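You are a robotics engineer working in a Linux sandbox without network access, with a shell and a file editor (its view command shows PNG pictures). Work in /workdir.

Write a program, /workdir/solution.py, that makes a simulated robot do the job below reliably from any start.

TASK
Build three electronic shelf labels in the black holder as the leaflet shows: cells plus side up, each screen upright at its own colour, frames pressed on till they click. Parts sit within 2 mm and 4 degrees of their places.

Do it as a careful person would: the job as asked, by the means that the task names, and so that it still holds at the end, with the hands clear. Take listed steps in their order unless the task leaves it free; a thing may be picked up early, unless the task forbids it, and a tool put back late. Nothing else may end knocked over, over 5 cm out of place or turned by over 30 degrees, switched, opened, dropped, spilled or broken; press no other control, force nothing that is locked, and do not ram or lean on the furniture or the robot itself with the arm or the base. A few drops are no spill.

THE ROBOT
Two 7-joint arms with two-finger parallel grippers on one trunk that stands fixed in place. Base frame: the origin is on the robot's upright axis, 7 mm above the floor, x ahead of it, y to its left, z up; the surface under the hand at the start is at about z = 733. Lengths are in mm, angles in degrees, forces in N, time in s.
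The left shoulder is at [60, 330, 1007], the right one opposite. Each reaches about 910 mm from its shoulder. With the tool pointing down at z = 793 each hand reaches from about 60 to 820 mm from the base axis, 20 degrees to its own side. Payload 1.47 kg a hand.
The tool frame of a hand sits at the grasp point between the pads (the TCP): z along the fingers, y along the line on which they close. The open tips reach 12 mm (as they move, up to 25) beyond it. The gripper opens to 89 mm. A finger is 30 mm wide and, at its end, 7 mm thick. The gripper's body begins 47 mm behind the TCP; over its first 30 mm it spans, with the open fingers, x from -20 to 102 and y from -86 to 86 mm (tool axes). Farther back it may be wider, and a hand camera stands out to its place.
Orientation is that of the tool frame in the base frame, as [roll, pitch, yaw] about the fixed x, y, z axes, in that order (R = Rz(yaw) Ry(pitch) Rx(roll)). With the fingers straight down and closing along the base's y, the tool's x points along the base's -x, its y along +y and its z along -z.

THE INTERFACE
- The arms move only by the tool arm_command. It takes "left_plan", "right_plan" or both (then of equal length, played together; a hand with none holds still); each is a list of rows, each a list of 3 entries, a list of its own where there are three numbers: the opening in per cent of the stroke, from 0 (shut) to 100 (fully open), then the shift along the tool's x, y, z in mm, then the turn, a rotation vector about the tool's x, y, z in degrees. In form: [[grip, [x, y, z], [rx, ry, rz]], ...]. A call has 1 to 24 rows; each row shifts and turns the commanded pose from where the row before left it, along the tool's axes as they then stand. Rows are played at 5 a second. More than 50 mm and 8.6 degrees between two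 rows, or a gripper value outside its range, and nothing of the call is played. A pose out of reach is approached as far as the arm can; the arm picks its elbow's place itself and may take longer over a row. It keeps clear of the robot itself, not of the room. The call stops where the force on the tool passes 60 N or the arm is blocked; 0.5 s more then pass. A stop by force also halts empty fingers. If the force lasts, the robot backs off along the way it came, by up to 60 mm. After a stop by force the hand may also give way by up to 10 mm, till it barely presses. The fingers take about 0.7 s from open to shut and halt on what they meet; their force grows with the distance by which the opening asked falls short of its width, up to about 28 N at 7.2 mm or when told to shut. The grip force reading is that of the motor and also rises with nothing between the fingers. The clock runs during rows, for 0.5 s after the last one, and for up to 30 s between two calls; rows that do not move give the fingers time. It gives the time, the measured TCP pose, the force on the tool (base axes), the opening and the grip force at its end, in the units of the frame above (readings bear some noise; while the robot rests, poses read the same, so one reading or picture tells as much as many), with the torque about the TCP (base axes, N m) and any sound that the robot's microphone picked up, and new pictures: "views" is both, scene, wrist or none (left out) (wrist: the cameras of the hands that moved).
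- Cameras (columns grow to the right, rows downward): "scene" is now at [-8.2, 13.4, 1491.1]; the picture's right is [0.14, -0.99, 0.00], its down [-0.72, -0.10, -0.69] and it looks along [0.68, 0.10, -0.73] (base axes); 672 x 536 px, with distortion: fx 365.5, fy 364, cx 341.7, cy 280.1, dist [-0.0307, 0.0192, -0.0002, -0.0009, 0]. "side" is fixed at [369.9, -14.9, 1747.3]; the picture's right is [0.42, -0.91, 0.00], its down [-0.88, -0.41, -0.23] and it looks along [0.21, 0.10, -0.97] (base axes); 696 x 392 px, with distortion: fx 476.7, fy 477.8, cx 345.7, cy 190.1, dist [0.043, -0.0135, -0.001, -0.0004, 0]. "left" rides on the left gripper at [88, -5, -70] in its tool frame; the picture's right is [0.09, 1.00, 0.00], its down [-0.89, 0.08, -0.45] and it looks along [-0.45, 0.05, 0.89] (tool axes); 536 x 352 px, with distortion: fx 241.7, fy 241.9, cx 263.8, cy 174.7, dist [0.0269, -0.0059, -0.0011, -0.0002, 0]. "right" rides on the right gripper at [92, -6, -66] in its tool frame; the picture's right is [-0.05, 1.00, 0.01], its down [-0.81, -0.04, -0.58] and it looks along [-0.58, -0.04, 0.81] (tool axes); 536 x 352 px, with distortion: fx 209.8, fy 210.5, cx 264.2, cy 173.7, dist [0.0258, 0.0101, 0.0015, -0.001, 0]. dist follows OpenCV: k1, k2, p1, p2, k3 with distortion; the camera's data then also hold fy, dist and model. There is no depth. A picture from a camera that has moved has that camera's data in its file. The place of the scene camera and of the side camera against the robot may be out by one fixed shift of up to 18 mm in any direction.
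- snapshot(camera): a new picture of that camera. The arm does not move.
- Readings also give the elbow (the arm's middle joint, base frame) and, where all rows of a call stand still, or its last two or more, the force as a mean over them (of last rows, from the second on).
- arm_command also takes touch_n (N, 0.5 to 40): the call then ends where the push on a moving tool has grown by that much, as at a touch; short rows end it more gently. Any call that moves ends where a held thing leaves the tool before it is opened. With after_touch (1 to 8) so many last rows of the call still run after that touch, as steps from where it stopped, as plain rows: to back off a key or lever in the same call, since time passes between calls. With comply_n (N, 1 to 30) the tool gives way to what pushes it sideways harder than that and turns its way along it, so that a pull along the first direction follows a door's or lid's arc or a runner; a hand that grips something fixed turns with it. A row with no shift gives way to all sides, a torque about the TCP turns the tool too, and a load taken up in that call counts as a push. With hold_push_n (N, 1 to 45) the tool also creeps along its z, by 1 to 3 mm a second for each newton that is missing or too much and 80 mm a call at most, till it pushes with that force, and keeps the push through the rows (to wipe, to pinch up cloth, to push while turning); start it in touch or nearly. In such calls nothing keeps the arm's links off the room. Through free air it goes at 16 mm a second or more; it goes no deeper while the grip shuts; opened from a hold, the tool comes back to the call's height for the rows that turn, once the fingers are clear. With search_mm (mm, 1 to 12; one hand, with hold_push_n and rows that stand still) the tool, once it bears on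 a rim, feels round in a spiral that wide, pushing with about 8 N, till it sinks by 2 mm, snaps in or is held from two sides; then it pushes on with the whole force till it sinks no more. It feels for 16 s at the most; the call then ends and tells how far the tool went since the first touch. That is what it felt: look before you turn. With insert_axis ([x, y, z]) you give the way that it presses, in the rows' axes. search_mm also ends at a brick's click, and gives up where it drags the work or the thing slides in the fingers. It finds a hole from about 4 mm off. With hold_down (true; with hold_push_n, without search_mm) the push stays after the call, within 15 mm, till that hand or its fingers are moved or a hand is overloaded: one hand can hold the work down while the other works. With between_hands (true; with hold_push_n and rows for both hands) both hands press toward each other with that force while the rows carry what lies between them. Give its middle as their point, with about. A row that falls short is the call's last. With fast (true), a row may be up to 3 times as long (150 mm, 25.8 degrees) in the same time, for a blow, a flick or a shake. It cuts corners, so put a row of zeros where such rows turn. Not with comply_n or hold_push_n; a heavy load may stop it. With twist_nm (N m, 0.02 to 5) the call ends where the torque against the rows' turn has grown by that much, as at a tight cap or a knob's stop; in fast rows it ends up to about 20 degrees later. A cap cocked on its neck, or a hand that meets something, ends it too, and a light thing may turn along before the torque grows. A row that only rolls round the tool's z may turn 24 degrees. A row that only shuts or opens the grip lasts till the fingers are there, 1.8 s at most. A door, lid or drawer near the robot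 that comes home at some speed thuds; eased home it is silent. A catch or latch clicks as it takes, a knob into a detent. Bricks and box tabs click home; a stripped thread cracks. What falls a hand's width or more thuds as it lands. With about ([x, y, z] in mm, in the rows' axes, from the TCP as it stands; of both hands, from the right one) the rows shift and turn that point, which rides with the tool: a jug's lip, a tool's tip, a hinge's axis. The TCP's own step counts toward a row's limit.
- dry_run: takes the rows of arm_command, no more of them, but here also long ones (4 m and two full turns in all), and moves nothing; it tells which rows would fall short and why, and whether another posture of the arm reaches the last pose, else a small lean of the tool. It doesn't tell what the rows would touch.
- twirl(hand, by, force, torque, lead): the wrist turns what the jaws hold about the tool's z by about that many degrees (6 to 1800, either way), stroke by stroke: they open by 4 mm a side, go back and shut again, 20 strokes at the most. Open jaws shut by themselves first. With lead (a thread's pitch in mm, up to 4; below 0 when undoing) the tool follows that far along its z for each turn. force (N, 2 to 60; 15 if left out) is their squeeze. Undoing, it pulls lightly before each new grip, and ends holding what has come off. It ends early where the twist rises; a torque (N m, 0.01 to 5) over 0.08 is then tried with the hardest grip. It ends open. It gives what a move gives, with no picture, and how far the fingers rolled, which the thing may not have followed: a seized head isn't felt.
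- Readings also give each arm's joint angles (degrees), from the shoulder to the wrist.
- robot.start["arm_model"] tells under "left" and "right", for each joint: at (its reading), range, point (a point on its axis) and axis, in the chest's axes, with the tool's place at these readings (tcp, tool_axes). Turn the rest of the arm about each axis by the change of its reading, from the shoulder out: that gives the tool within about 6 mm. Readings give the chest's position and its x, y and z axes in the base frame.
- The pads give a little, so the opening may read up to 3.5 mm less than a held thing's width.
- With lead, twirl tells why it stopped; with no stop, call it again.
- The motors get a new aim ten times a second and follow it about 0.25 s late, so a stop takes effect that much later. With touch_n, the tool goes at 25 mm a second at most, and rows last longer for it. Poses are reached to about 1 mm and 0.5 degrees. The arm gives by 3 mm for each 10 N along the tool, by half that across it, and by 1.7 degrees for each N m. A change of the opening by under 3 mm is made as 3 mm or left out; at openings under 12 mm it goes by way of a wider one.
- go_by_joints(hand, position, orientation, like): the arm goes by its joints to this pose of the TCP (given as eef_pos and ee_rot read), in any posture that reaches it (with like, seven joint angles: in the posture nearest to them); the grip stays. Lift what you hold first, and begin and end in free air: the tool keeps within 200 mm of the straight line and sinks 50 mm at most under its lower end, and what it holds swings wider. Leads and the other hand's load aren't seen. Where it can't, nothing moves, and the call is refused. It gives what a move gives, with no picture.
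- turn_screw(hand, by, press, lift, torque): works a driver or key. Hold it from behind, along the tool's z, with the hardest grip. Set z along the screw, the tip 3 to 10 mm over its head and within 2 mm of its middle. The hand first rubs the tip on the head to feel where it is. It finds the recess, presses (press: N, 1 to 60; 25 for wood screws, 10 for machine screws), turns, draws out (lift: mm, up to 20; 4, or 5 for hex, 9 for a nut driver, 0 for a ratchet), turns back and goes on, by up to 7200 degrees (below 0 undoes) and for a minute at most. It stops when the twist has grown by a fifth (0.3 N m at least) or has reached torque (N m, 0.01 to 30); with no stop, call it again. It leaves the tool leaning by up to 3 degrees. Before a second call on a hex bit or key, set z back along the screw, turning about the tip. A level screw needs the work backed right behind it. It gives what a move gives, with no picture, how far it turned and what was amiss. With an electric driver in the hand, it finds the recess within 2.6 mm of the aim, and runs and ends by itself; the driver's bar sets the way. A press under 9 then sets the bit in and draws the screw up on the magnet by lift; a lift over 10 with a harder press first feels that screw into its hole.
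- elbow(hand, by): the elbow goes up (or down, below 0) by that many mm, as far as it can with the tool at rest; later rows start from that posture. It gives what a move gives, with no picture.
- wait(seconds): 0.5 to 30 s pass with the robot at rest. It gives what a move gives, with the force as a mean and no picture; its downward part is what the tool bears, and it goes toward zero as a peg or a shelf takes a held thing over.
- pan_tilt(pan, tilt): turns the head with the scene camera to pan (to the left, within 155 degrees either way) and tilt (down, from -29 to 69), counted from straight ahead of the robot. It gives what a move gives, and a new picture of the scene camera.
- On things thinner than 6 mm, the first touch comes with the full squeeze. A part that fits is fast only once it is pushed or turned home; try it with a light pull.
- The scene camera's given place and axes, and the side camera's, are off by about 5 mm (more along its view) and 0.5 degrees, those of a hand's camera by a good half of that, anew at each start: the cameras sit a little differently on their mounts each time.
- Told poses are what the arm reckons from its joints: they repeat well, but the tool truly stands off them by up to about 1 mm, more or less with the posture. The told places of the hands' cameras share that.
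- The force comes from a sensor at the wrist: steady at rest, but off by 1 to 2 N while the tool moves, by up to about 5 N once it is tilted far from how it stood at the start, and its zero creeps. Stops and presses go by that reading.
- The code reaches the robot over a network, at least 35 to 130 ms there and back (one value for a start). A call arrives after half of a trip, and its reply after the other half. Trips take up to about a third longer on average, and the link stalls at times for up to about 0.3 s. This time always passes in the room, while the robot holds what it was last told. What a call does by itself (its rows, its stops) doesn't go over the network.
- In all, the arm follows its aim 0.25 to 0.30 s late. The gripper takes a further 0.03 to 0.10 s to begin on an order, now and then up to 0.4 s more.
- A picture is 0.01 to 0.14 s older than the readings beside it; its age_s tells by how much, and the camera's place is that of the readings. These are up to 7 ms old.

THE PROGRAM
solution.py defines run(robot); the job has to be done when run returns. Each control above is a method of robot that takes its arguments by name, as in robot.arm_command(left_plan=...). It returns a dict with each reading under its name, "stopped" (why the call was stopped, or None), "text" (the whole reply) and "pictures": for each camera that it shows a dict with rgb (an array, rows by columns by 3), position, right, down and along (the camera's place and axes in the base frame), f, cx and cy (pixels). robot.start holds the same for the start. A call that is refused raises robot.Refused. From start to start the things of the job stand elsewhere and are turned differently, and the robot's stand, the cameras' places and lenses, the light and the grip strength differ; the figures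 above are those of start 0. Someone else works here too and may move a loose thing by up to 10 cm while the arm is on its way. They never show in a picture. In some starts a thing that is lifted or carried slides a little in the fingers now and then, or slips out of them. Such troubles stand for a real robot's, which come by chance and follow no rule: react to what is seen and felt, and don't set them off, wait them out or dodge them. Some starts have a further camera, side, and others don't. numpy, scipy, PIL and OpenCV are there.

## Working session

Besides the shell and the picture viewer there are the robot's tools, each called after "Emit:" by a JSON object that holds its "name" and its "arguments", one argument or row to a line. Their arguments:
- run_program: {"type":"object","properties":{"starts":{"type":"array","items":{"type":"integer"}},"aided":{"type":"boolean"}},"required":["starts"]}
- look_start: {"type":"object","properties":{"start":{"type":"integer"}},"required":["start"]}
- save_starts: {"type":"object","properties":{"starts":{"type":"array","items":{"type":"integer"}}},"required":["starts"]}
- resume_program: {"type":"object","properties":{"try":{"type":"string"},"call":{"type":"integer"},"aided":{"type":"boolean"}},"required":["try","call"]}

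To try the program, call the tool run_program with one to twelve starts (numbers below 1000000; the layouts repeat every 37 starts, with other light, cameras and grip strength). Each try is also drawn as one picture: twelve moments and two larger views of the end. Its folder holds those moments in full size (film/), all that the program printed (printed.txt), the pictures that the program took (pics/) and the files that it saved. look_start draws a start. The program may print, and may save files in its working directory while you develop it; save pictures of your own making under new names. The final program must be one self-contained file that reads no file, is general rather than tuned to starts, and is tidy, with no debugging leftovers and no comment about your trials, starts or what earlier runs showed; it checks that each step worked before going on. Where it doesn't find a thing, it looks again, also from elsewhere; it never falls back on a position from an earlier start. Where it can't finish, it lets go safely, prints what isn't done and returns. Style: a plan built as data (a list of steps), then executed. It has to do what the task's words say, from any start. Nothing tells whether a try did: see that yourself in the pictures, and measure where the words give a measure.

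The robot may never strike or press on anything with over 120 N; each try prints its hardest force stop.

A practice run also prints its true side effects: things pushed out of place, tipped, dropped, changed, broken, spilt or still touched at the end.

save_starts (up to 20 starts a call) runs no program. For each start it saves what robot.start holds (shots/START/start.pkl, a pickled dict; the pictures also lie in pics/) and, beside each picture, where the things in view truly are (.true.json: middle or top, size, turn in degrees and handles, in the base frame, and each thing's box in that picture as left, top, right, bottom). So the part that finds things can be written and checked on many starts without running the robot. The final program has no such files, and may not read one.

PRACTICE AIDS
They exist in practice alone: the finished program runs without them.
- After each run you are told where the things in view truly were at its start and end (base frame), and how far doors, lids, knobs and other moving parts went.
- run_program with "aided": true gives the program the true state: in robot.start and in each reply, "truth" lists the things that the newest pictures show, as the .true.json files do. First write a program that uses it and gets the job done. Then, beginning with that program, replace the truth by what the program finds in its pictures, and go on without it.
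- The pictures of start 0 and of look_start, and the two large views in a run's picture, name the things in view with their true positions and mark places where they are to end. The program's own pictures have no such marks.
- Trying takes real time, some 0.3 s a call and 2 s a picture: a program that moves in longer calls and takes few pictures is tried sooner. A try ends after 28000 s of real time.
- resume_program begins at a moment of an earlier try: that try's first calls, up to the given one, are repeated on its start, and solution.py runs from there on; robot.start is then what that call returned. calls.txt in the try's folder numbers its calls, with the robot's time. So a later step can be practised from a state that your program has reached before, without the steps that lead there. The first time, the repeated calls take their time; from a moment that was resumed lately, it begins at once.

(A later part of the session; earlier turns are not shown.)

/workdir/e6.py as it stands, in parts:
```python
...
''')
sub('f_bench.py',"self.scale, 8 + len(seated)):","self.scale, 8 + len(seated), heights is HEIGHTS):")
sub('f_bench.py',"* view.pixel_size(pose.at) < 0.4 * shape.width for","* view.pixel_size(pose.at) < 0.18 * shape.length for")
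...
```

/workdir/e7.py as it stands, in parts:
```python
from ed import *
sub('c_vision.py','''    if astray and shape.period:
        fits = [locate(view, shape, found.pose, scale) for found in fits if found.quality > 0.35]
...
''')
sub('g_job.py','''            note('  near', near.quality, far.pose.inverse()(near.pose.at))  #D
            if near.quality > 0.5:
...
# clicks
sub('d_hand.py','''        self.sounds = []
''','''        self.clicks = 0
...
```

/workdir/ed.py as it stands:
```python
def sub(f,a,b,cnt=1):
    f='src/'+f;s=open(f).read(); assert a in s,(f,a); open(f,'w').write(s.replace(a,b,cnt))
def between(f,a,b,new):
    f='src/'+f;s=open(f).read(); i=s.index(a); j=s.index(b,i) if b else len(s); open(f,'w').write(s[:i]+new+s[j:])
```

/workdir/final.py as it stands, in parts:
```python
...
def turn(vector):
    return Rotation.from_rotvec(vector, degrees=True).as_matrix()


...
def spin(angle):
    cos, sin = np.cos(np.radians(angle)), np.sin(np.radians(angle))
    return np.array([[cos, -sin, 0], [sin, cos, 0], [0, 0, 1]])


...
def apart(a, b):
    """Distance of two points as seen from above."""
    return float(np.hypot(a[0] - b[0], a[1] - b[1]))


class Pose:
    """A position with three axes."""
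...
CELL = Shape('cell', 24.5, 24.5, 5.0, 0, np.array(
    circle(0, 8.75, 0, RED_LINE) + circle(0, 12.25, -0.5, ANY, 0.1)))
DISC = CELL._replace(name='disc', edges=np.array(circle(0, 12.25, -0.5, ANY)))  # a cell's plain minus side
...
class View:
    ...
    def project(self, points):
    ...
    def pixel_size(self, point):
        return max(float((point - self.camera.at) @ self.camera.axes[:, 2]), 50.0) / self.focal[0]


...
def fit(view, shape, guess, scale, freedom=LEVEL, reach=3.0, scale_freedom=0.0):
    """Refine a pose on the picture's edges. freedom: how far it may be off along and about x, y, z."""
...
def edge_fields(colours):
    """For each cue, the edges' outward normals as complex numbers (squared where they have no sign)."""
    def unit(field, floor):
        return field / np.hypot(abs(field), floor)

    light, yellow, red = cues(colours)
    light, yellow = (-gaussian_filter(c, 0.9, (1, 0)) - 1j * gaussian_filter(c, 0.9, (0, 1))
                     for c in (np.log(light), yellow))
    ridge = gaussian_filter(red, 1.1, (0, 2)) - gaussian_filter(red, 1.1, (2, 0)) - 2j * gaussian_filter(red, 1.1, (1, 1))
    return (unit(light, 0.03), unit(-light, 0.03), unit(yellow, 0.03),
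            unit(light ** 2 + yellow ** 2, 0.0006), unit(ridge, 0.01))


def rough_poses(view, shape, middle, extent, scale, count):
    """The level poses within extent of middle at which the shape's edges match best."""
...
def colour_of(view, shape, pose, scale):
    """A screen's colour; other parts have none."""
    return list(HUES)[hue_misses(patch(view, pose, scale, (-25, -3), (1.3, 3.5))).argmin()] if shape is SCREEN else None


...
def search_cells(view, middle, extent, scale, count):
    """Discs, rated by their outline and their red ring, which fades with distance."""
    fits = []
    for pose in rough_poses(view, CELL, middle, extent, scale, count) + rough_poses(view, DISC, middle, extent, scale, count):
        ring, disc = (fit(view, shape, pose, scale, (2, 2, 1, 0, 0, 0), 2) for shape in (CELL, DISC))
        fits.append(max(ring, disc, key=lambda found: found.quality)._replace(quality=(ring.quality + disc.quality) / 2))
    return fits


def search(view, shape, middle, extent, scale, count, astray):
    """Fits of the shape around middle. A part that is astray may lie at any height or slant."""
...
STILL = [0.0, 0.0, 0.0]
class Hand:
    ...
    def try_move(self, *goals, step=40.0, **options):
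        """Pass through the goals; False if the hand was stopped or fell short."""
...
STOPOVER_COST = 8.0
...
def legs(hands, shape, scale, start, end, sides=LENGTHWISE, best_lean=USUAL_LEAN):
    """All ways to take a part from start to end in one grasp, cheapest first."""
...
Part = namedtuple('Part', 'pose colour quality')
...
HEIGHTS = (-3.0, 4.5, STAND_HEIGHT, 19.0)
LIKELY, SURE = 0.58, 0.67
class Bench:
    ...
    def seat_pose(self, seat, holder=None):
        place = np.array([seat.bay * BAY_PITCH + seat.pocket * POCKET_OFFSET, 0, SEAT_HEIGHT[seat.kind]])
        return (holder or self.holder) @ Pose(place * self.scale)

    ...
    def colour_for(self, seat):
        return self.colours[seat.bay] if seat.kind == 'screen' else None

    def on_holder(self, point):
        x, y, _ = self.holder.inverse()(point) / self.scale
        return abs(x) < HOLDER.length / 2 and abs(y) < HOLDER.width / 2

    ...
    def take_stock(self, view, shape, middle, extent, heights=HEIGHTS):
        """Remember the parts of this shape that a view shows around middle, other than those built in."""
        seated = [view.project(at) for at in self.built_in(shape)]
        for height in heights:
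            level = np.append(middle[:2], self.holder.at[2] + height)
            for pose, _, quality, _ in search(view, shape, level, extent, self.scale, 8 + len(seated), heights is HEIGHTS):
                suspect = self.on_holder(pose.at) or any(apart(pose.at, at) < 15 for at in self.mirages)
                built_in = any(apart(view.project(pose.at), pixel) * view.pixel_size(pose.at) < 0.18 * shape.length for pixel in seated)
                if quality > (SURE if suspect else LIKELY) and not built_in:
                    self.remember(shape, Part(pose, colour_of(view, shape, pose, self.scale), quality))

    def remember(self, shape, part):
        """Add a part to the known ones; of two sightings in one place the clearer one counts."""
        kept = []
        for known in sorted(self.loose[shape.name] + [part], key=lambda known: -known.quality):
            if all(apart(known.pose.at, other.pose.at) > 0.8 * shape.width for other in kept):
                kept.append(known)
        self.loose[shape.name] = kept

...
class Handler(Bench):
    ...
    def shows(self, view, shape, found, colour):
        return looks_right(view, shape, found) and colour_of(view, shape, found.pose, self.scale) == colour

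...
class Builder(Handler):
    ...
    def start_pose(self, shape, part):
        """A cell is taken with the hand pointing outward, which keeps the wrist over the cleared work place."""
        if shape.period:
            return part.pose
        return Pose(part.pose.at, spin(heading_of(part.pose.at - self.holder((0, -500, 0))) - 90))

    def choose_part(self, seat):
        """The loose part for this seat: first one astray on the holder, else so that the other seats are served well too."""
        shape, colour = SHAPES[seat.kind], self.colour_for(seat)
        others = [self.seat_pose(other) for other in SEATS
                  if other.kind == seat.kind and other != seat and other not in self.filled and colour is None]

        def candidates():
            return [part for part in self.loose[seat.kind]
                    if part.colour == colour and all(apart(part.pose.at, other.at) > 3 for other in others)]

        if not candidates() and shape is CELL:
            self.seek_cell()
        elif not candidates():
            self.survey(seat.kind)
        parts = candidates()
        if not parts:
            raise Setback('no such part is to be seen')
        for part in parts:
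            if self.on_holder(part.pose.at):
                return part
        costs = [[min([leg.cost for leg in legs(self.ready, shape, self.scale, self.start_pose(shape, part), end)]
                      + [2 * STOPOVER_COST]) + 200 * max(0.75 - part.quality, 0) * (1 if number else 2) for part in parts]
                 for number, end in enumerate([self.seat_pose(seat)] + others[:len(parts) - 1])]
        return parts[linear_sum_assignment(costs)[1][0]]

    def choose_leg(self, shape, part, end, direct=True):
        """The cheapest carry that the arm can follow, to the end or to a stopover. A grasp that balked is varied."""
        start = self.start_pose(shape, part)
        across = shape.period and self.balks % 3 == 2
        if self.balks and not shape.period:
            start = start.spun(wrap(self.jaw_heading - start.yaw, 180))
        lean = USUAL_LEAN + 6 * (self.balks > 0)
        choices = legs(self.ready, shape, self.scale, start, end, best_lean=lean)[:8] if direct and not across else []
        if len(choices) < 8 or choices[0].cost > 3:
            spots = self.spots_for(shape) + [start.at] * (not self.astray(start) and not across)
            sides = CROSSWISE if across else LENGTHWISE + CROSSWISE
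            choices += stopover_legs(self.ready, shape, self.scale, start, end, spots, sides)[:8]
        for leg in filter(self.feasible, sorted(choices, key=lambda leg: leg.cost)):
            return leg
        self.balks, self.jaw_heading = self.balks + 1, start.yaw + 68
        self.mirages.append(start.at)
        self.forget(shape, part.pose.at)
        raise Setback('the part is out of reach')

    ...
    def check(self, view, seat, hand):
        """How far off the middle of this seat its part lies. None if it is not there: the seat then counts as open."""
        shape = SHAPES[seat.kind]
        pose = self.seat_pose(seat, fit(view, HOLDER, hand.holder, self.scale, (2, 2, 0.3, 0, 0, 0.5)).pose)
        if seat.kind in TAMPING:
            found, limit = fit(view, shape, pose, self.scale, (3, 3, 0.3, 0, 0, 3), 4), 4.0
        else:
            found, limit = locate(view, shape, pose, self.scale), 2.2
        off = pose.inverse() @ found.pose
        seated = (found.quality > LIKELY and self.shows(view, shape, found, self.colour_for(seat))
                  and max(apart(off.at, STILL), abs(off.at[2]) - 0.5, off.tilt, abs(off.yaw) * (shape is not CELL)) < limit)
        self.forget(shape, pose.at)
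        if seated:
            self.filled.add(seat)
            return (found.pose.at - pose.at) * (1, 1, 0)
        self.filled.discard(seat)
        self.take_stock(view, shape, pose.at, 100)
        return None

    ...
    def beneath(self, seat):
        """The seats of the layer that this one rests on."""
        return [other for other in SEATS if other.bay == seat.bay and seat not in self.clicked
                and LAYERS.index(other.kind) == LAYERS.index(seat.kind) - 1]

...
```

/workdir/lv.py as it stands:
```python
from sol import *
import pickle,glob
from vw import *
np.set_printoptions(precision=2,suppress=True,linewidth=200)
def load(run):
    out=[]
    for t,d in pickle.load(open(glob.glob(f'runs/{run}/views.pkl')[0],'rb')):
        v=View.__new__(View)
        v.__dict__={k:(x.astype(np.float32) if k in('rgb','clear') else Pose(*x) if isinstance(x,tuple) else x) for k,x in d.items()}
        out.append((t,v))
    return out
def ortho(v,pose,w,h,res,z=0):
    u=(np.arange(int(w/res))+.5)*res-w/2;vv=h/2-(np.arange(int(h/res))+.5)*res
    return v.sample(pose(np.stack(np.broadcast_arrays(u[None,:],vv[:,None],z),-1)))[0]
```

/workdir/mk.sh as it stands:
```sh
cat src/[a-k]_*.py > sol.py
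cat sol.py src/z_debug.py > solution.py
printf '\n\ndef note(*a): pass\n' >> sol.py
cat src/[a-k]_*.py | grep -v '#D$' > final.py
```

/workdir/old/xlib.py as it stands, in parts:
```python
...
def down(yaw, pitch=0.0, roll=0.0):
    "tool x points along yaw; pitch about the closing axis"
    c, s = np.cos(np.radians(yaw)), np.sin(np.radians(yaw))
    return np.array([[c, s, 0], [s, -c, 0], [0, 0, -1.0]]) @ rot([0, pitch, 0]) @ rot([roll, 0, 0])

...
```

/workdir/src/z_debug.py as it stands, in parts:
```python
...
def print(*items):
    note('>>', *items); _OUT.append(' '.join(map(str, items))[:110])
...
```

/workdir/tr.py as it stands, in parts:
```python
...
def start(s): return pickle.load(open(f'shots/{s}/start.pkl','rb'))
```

```bash
cd /workdir && sh mk.sh && for s in 22 26 35; do echo == $s; python inj.py 046_start$s 4 1500; done
```

```text
== 22
== 26
cell u 0.95 [645. 0. 791.] v45 LOST  [(591,112,768,0.95),(541,113,768,0.93),(559,-343,769,0.87),(606,-316,769,0.83),(511,-359,768,0.81)] r20@591,112 v46 c0.98 h11 t0 grip-0.11 d6.62 SEA DRA T[6.77 5.27] SEA DRA T[4.87 4.97] l20@642,-3 v52 c0.97 h13 t0 met -2.20 DISLODGE [-2.09 -12.97 >>! SEA DRA T[4.97 4.77] l25@642,-3 v57 c0.97 h13 t0 met -1.90 >>! SEA T[5.17 4.77] r25@642,-3 v61 c0.95 h13 t0 met -1.98 DISLODGE [-1.24 -13.29 >>! SEA DRA T[5.07 4.97] l25@642,-3 v66 c0.97 h13 t0 met -2.43 >>! SEA T[5.17 4.77] r25@642,-3 v70 c0.94 h13 t0 met -1.87 DISLODGE [-0.82 -11.91 >>! SEA DRA T[4.97 4.77] l25@642,-3 v75 c0.96 h13 t0 met -2.96 >>! SEA DRA T[4.97 4.77] r25@642,-3 v79 c0.97 h13 t0 met -1.66 DISLODGE [-2.1 -14.22  >>! r25@606,-316 v83 c0.97 h10 t0 grip-0.51 d6.71

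cell u 0.00 [526. -329. 789.] v105 LOST  [(643,-5,767,0.96),(526,-328,754,0.94)] r20@526,-327 v106 c0.95 h4 t0 grip-0.11 d4.29 SEA DRA T[6.77 4.67] SEA DRA T[4.77 4.77] l20@623,-124 v112 c0.96 h13 t0 grip-0.11 d3.24 >>part does not show in  r20@470,48 v115 c0.19 h-10 t0 r20@470,41 v116 c0.92 h-4 t0 grip-0.11 d4.26 SEA T[5.27 4.97] SEA T[4.97 5.07] l20@623,-124 v122 c0.98 h13 t0 grip-0.11 d2.90 >>part does not show in  r20@470,48 v125 c0.15 h-1 t0 r20@470,42 v126 c0.93 h-4 t0 grip-0.11 d4.07 SEA T[5.07 4.87] SEA T[4.77 4.77] l20@623,-124 v132 c0.96 h13 t0 grip-0.11 d3.00 >>part does not show in  r20@470,48 v135 c0.10 h-5 t0 r20@469,41 v136 c0.94 h-4 t0 grip-0.11 d4.11 SEA DRA T[4.87 4.87] SEA T[5.07 5.17] l20@623,-124 v142 c0.95 h13 t0 grip-0.11 d3.16 SEA T[5.09 4.99] SEA T[4.87 4.87] l20@623,-124 v148 c0.96 h13 t0 grip-19.01 d-0.58 DISLODGE [3.52 14.32 - >>! l25@643,2 v152 c0.96 h13 t0 grip1.39 d4.18 >>left hand fell short r20@625,-110 v156 c0.14 h17 t0 r20@633,-29 v157 c0.94 h11 t0 met 2.25 DISLODGE [7.25 12.84 - >>! r25@620,-127 v161 c0.89 h13 t0 met -0.53 >>! r25@620,-127 v164 c0.92 h12 t0 grip-19.81 d-1.44 DISLODGE [4.31 16.91 - >>! r25@630,-112 v168 c0.91 h13 t0 met -0.39 >>! r25@630,-111 v171 c0.90 h12 t0 grip-15.01 d-4.59 DISLODGE [-5.63 1.17 - >>! r25@640,-17 v175 c0.17 h-1 t0 r25@625,-110 v176 c0.09 h12 t0 r25@677,-122 v177 c0.93 h-4 t0 grip-0.11 d4.30

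cell u 0.25 [667. -147. 789.] v179 LOST  [(682,-149,750,0.91),(517,-80,754,0.62)] r20@681,-149 v180 c0.93 h-4 t0 grip-0.11 d4.49 SEA T[0.97 0.07] r20@517,-80 v185 c0.58 h-25 t32 v190 cell seen [(524,-81,0.8),(204,-35,0.63),(538,-42,0.6)] v190 disc seen [(625,-129,0.98),(628,-97,0.98),(640,-3,0.98)] r20@523,-81 v191 c0.31 h12 t0 r20@204,-34 v192 c0.23 h25 t0 r20@538,-41 v193 c0.37 h-23 t0 l20@624,-128 v194 c0.99 h8 t0 met 4.74 DISLODGE [2.09 13.73 0 >>! l25@624,-124 v198 c0.99 h7 t0 met 5.46 >>! r25@623,-124 v201 c0.99 h8 t0 met 2.69 DISLODGE [1.58 14.09 0 >>! l25@639,-2 v205 c0.99 h9 t0 met 2.28 >>! r25@624,-124 v208 c0.99 h8 t0 met 2.57 DISLODGE [1. 13.67 -0. >>! l25@639,-2 v212 c0.99 h9 t0 met 2.44 >>! r25@624,-124 v215 c0.99 h8 t0 met 2.27 DISLODGE [0.61 13.52 - >>! l25@624,-124 v219 c0.99 h8 t0 met 5.02 >>!

== 35
cell u 0.00 [696. 90. 783.] v77 LOST  [(695,90,745,0.92)] r25@695,90 v78 c0.93 h-4 t0 grip-0.03 d4.37 SEA T[0.3 -0.1] v87 cell seen [(679,365,0.59)] v87 disc seen [(696,-143,0.96)] l35@679,364 v88 c0.09 h3 t0 r20@695,-142 v89 c1.00 h10 t23 met 0.93 DISLODGE [22. 0. 0.] >>! r25@693,-136 v93 c0.99 h10 t27 met 0.41 >>! r25@693,-136 v96 c0.99 h10 t31 grip-15.23 d0.88 DISLODGE [22. 0. 0.] >>! r25@697,-140 v100 c0.99 h10 t24 met 0.90 >>! r25@697,-139 v103 c0.99 h10 t26 grip-24.43 d3.46 DISLODGE [20.67 7.52 0 >>! r25@740,-123 v107 c0.79 h0 t26 grip-0.53 d3.34 v109 c0.96 h-3 t0 met -0.51 DISLODGE [-16.85 14.14 >>! l25@538,149 v113 c0.98 h-4 t0 grip-0.53 d4.50 v115 c0.96 h-3 t0 grip-0.03 d5.18 r20@478,40 v118 c0.94 h-4 t0 grip-0.53 d4.23 SEA T[0.1 -0.2] r20@588,-97 v123 c0.99 h13 t0 grip-0.24 d4.19

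screen u 0.84 [680. -104. 782.] v133 LOST  [(629,-6,762,'red',0.97),(663,-103,755,'yellow',0.95)] r20@662,-103 v134 c0.85 h5 t0 met -1.71 >>! r25@662,-103 v137 c0.82 h5 t0 grip-0.24 d3.61 v139 NOT >>part beneath has left  r20@715,-65 v140 c0.95 h14 t0 met -0.49 DISLODGE [-11.92 -30.4 >>! r25@713,-93 v144 c0.94 h11 t0 met 1.59 >>! r25@711,-67 v147 c0.94 h13 t0 met 2.45 DISLODGE [-8.78 -26.63 >>! r25@711,-97 v151 c0.95 h11 t0 met 1.55 >>! r25@708,-68 v154 c0.95 h13 t0 met 2.42 DISLODGE [-5.19 -25.99 >>! l20@628,-5 v158 c0.98 h12 t0 grip0.08 d4.48
```

```bash
cd /workdir && cat crop.py; python crop.py 046 26:45:640:-5 26:88:630:-60 26:107:628:-110 26:194:625:-110 26:205:638:-15 35:89:696:-143 35:107:710:-110 35:139:709:-85; grep -n "INJECT\|^fit a cell" runs/046_start26/log.txt | uniq -f6 | awk '/INJECT/' | cut -c1-80; python inj.py 046_start22 3 900
```

```text
"crop.py PREFIX start:view:x:y ... : rectified crops"
from lv import *
import sys,re
ims=[];C={}
for a in sys.argv[2:]:
    s,i,x,y=map(int,a.split(':'));run=f'{sys.argv[1]}_start{s}'
    if run not in C: C[run]=load(run)
    v=C[run][i][1];z=v.ctx['holder'][0][2]
    ims.append(txt(ortho(v,Pose((x,y,z),spin(-90)),130,110,0.5),a))
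grid(ims,4,'v/a.png')
44:  INJECT shell u 0.97 [630. -13. 789.]
71:  INJECT shell u 0.70 [581. -63. 790.]
99:  INJECT shell u 0.00 [ 411. -348.  789.]
126:  INJECT cell u 0.95 [645.   0. 791.]
272:  INJECT cell u 0.81 [628. -84. 791.]
299:  INJECT cell u 0.00 [ 557. -342.  790.]
340:  INJECT cell u 0.00 [ 526. -329.  789.]
618:  INJECT cell u 0.25 [ 667. -147.  789.]
cell u 0.00 [764. 193. 779.] v76 LOST  [(663,191,740,0.97),(753,163,743,0.97),(554,-234,755,0.96),(615,-232,755,0.96),(634,476,756,0.59)] l20@752,163 v77 c0.88 h-4 t0 met 0.50 DISLODGE [3.82 -21.67  >>! l25@752,160 v81 c0.96 h-3 t0 met 1.79 >>! l25@752,159 v84 c0.96 h-4 t0 grip-0.43 d3.30 SEA T[1.05 0.15] l20@662,191 v89 c0.97 h-4 t0 met 2.97 DISLODGE [-22. 0. 0.] >>! l30@553,-234 v93 c0.97 h11 t0 grip-0.43 d6.34

cell u 0.00 [613. -226. 778.] v118 LOST  [(634,476,756,0.59)] l20@633,476 v119 c0.11 h5 t0 v124 cell seen [(515,132,0.61)] l20@514,131 v125 c0.22 h7 t0 v130 cell seen [(604,-203,0.76)] l25@603,-202 v131 c0.12 h-4 t0 >>no such part is to be  >>no such part is to be  v146 cell seen [(516,147,0.58)] l20@515,146 v147 c0.38 h-33 t0 >>no such part is to be  l20@540,214 v153 c0.98 h12 t0 grip-0.26 d4.23
```

View /workdir/v/a.png

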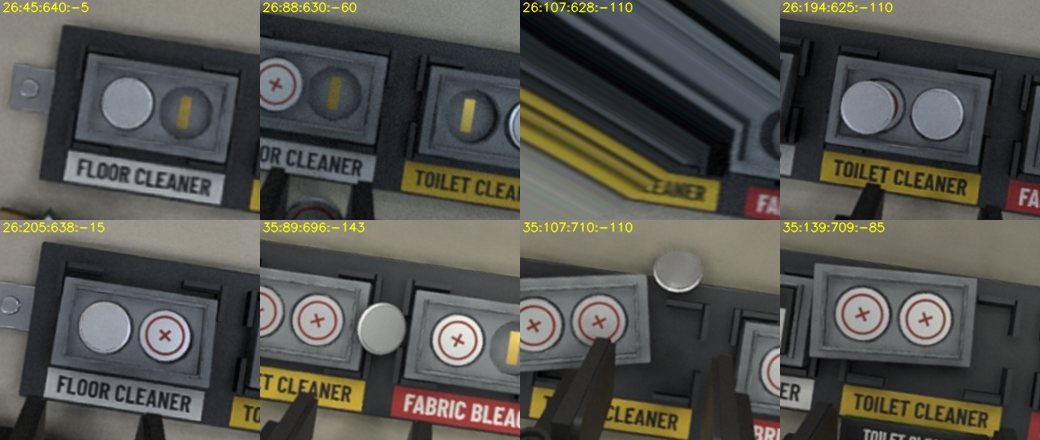

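```bash
cd /workdir && sh mk.sh && python - <<'E'
import ast,re,collections
src=open('final.py').read();t=ast.parse(src)
words=collections.Counter(re.findall(r'\w+',src))
names=set()
for n in ast.walk(t):
    if isinstance(n,(ast.FunctionDef,ast.ClassDef)): names.add(n.name)
    elif isinstance(n,ast.Name) and isinstance(n.ctx,ast.Store): names.add(n.id)
    elif isinstance(n,ast.Attribute) and isinstance(n.ctx,ast.Store): names.add(n.attr)
    elif isinstance(n,ast.alias): names.add(n.asname or n.name)
print('once:',[n for n in names if words[n]<2])
for f in ast.walk(t):
    if isinstance(f,ast.FunctionDef):
        st={n.id for n in ast.walk(f) if isinstance(n,ast.Name) and isinstance(n.ctx,ast.Store)}|{a.arg for a in f.args.args}
        ld={n.id for n in ast.walk(f) if isinstance(n,ast.Name) and isinstance(n.ctx,ast.Load)}
        if st-ld-{'_','self'}: print(f.name,st-ld)
for i,l in enumerate(src.split('\n')):
    if len(l)>120: print(i+1,len(l),l.strip()[:150])
E
grep -n "#" final.py | grep -v -- "-----"
```

```text
once: ['__call__', '__matmul__', 'run']
341 122 ridge = gaussian_filter(red, 1.1, (0, 2)) - gaussian_filter(red, 1.1, (2, 0)) - 2j * gaussian_filter(red, 1.1, (1, 1))
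354 121 spectra = {cue: fft.fft2((fields[cue] * visible).astype(np.complex64)) for cue in set(shape.edges[:, 6].astype(int))}
436 126 for pose in rough_poses(view, CELL, middle, extent, scale, count) + rough_poses(view, DISC, middle, extent, scale, count):
438 121 fits.append(max(ring, disc, key=lambda found: found.quality)._replace(quality=(ring.quality + disc.quality) / 2))
587 124 count = 1 + int(max(np.linalg.norm(goal.at - start.at) / step, (abs(swing) + np.linalg.norm(nod)) / angle_step))
589 122 pose = Pose(start.at + share * (goal.at - start.at), spin(share * swing) @ start.axes @ turn(share * nod))
619 121 if not self.try_move(*goals, **options) and (self.reading['stopped'] or not self.try_move(goals[-1], **options)):
907 123 for pose, _, quality, _ in search(view, shape, level, extent, self.scale, 8 + len(seated), heights is HEIGHTS):
909 136 built_in = any(apart(view.project(pose.at), pixel) * view.pixel_size(pose.at) < 0.18 * shape.length for pixel in seated)
973 123 """Come close over the part, looking from afar and from near; give its pose. If it has gone, look around for it."""
1033 127 """Draw a cell that is hemmed in toward the open table, or to the middle of the shell it lies in; give its new pose."""
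1155 125 """The loose part for this seat: first one astray on the holder, else so that the other seats are served well too."""
1175 122 + [2 * STOPOVER_COST]) + 200 * max(0.75 - part.quality, 0) * (1 if number else 2) for part in parts]
1250 124 and max(apart(off.at, STILL), abs(off.at[2]) - 0.5, off.tilt, abs(off.yaw) * (shape is not CELL)) < limit)
1277 125 """With the shut finger tips, draw a part over its seat and press it ever harder; True once it is felt to be down."""
1389 125 """Have the frame click, and see that the label still sits in the holder. A frame that will not click is refitted."""
1400 127 """Lay the frame aside, so that what lies beneath can be inspected. If it leaves the bay bare, it is fast after all."""
133:# Proportions only: all are multiplied by the scale measured on the holder.
134:# A part's origin is the middle of its top face (for the shell: of its deck).
180:DISC = CELL._replace(name='disc', edges=np.array(circle(0, 12.25, -0.5, ANY)))  # a cell's plain minus side
```

```bash
cd /workdir && for r in runs/022_* runs/028_* runs/033_* runs/037_* runs/038_* runs/044_*; do n=$(grep -c "slipped out\|does not show in the fingers\|held thing" $r/log.txt 2>/dev/null); [ "$n" != "0" ] && echo $r $(grep ">>.*\(slipped out\|does not show in the fingers\|held thing\)" $r/log.txt | cut -c1-90 | head -3 | tr '\n' '|'); done; ls -d runs/022_* runs/028_* runs/033_* runs/037_* runs/038_* runs/044_* | wc -l; python st.py 044 | grep "in hand" | cut -c1-120
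```

```text
runs/022_start1
runs/022_start13 >> fit a cell in label 3: stopped in row 6 (right hand): the held thing left the tool; the|
runs/022_start8
runs/037_start16
runs/037_start21
runs/037_start28 >> fit a screen in label 3: stopped in row 19 (right hand): the held thing left the tool; |>> fit a frame in label 1: the part does not show in the fingers|
runs/037_start33
runs/037_start7 >> fit a frame in label 1: stopped in row 5 (left hand): the held thing left the tool; the|
runs/038_start28
runs/038_start52
runs/038_start54 >> fit a cell in label 3: stopped in row 5 (right hand): the held thing left the tool; the|
runs/038_start60
runs/038_start68
runs/044_start63
runs/044_start66
runs/044_start73
runs/044_start91
46
     frame2 714.30  in hand 0.76 [-1.39 -0.57 -3.24] [3.89 0.12 0.01]
     frame1 686.60  in hand 0.53 [-0.23 0.14 0.38] [-0.09 -0.01 0.33]
     frame3 790.20  in hand 0.63 [-0.03 0.26 -3.8 ] [ 2.22 -0.17 0.14]
     screen3 664.70  in hand 0.98 [ 0.26 -0.06 -1.07] [ 6.33 -0.07 -0.08]
     frame1 755.70  in hand 0.73 [ 0.04 1.76 -2.62] [2.53 0.02 0.05]
```

```bash
cd /workdir && python - <<'E'
from ed import *
sub('c_vision.py','''    ridge = gaussian_filter(red, 1.1, (0, 2)) - gaussian_filter(red, 1.1, (2, 0)) - 2j * gaussian_filter(red, 1.1, (1, 1))
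''','''    xx, xy, yy = (gaussian_filter(red, 1.1, order) for order in ((2, 0), (1, 1), (0, 2)))
''')
sub('c_vision.py','unit(ridge, 0.01))','unit(yy - xx - 2j * xy, 0.01))')
sub('c_vision.py','''    spectra = {cue: fft.fft2((fields[cue] * visible).astype(np.complex64)) for cue in set(shape.edges[:, 6].astype(int))}
''','''    spectra = {cue: fft.fft2((fields[cue] * visible).astype(np.complex64))
               for cue in set(shape.edges[:, 6].astype(int))}
''')
between('c_vision.py','    for pose in rough_poses(view, CELL, middle','    return fits\n','''    for pose in (pose for shape in (CELL, DISC) for pose in rough_poses(view, shape, middle, extent, scale, count)):
        ring, disc = (fit(view, shape, pose, scale, (2, 2, 1, 0, 0, 0), 2) for shape in (CELL, DISC))
        clearer = max(ring, disc, key=lambda found: found.quality)
        fits.append(clearer._replace(quality=(ring.quality + disc.quality) / 2))
''')
sub('d_hand.py','''            count = 1 + int(max(np.linalg.norm(goal.at - start.at) / step, (abs(swing) + np.linalg.norm(nod)) / angle_step))
            for share in np.arange(1, count + 1) / count:
                pose = Pose(start.at + share * (goal.at - start.at), spin(share * swing) @ start.axes @ turn(share * nod))
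''','''            way = goal.at - start.at
            count = 1 + int(max(np.linalg.norm(way) / step, (abs(swing) + np.linalg.norm(nod)) / angle_step))
            for share in np.arange(1, count + 1) / count:
                pose = Pose(start.at + share * way, spin(share * swing) @ start.axes @ turn(share * nod))
''')
sub('d_hand.py','''        if not self.try_move(*goals, **options) and (self.reading['stopped'] or not self.try_move(goals[-1], **options)):
''','''        """Pass through the goals, with a second go at the last one if the hand merely fell short."""
        if self.try_move(*goals, **options):
            return
        if self.reading['stopped'] or not self.try_move(goals[-1], **options):
''')
between('f_bench.py','''        for height in heights:
            level''','    def remember','''        astray = heights is HEIGHTS
        for height in heights:
            level = np.append(middle[:2], self.holder.at[2] + height)
            for pose, _, quality, _ in search(view, shape, level, extent, self.scale, 8 + len(seated), astray):
                suspect = self.on_holder(pose.at) or any(apart(pose.at, at) < 15 for at in self.mirages)
                gaps = [apart(view.project(pose.at), pixel) * view.pixel_size(pose.at) for pixel in seated]
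                if quality > (SURE if suspect else LIKELY) and all(gap > 0.18 * shape.length for gap in gaps):
                    self.remember(shape, Part(pose, colour_of(view, shape, pose, self.scale), quality))

''')
sub('g_job.py','"""Come close over the part, looking from afar and from near; give its pose. If it has gone, look around for it."""','"""Come close over the part, looking from afar and from near; give its pose. If it has gone, look around."""')
sub('g_job.py','"""Draw a cell that is hemmed in toward the open table, or to the middle of the shell it lies in; give its new pose."""','"""Draw a hemmed-in cell toward the open table, or to the middle of the shell it lies in; give its pose."""')
sub('g_job.py','"""The loose part for this seat: first one astray on the holder, else so that the other seats are served well too."""','"""The loose part for this seat: one astray on the holder, else the one that the other seats can spare best."""')
between('g_job.py','        costs = [[min([leg.cost','    def choose_leg','''        ends = [self.seat_pose(seat)] + others[:len(parts) - 1]
        doubts = np.array([200 * max(0.75 - part.quality, 0) for part in parts])
        costs = np.array([[carrying_cost(part, end) for part in parts] for end in ends]) + doubts
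        costs[0] += doubts
        return parts[linear_sum_assignment(costs)[1][0]]

''')
sub('g_job.py','''        if not candidates() and shape is CELL:
''','''        def carrying_cost(part, end):
            ways = legs(self.ready, shape, self.scale, self.start_pose(shape, part), end)
            return min([leg.cost for leg in ways] + [2 * STOPOVER_COST])

        if not candidates() and shape is CELL:
''')
sub('g_job.py','''        seated = (found.quality > LIKELY and self.shows(view, shape, found, self.colour_for(seat))
                  and max(apart(off.at, STILL), abs(off.at[2]) - 0.5, off.tilt, abs(off.yaw) * (shape is not CELL)) < limit)
''','''        miss = max(apart(off.at, STILL), abs(off.at[2]) - 0.5, off.tilt, abs(off.yaw) * (shape is not CELL))
        seated = found.quality > LIKELY and miss < limit and self.shows(view, shape, found, self.colour_for(seat))
''')
sub('g_job.py','"""With the shut finger tips, draw a part over its seat and press it ever harder; True once it is felt to be down."""','"""With shut fingers, draw a part over its seat and press it ever harder; True once it is felt to be down."""')
sub('g_job.py','"""Have the frame click, and see that the label still sits in the holder. A frame that will not click is refitted."""','"""Have the frame click and see that the label sits in the holder. A frame that will not click is refitted."""')
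sub('g_job.py','"""Lay the frame aside, so that what lies beneath can be inspected. If it leaves the bay bare, it is fast after all."""','"""Lay the frame aside to get at what lies beneath. If that leaves the bay bare, it is fast after all."""')
E
sh mk.sh; awk 'length>120' final.py; python -c "import sol"; diff <(cat old/src_044/[a-k]_*.py) <(cat src/[a-k]_*.py) | grep -c '^[<>]'
```

```text
78
```

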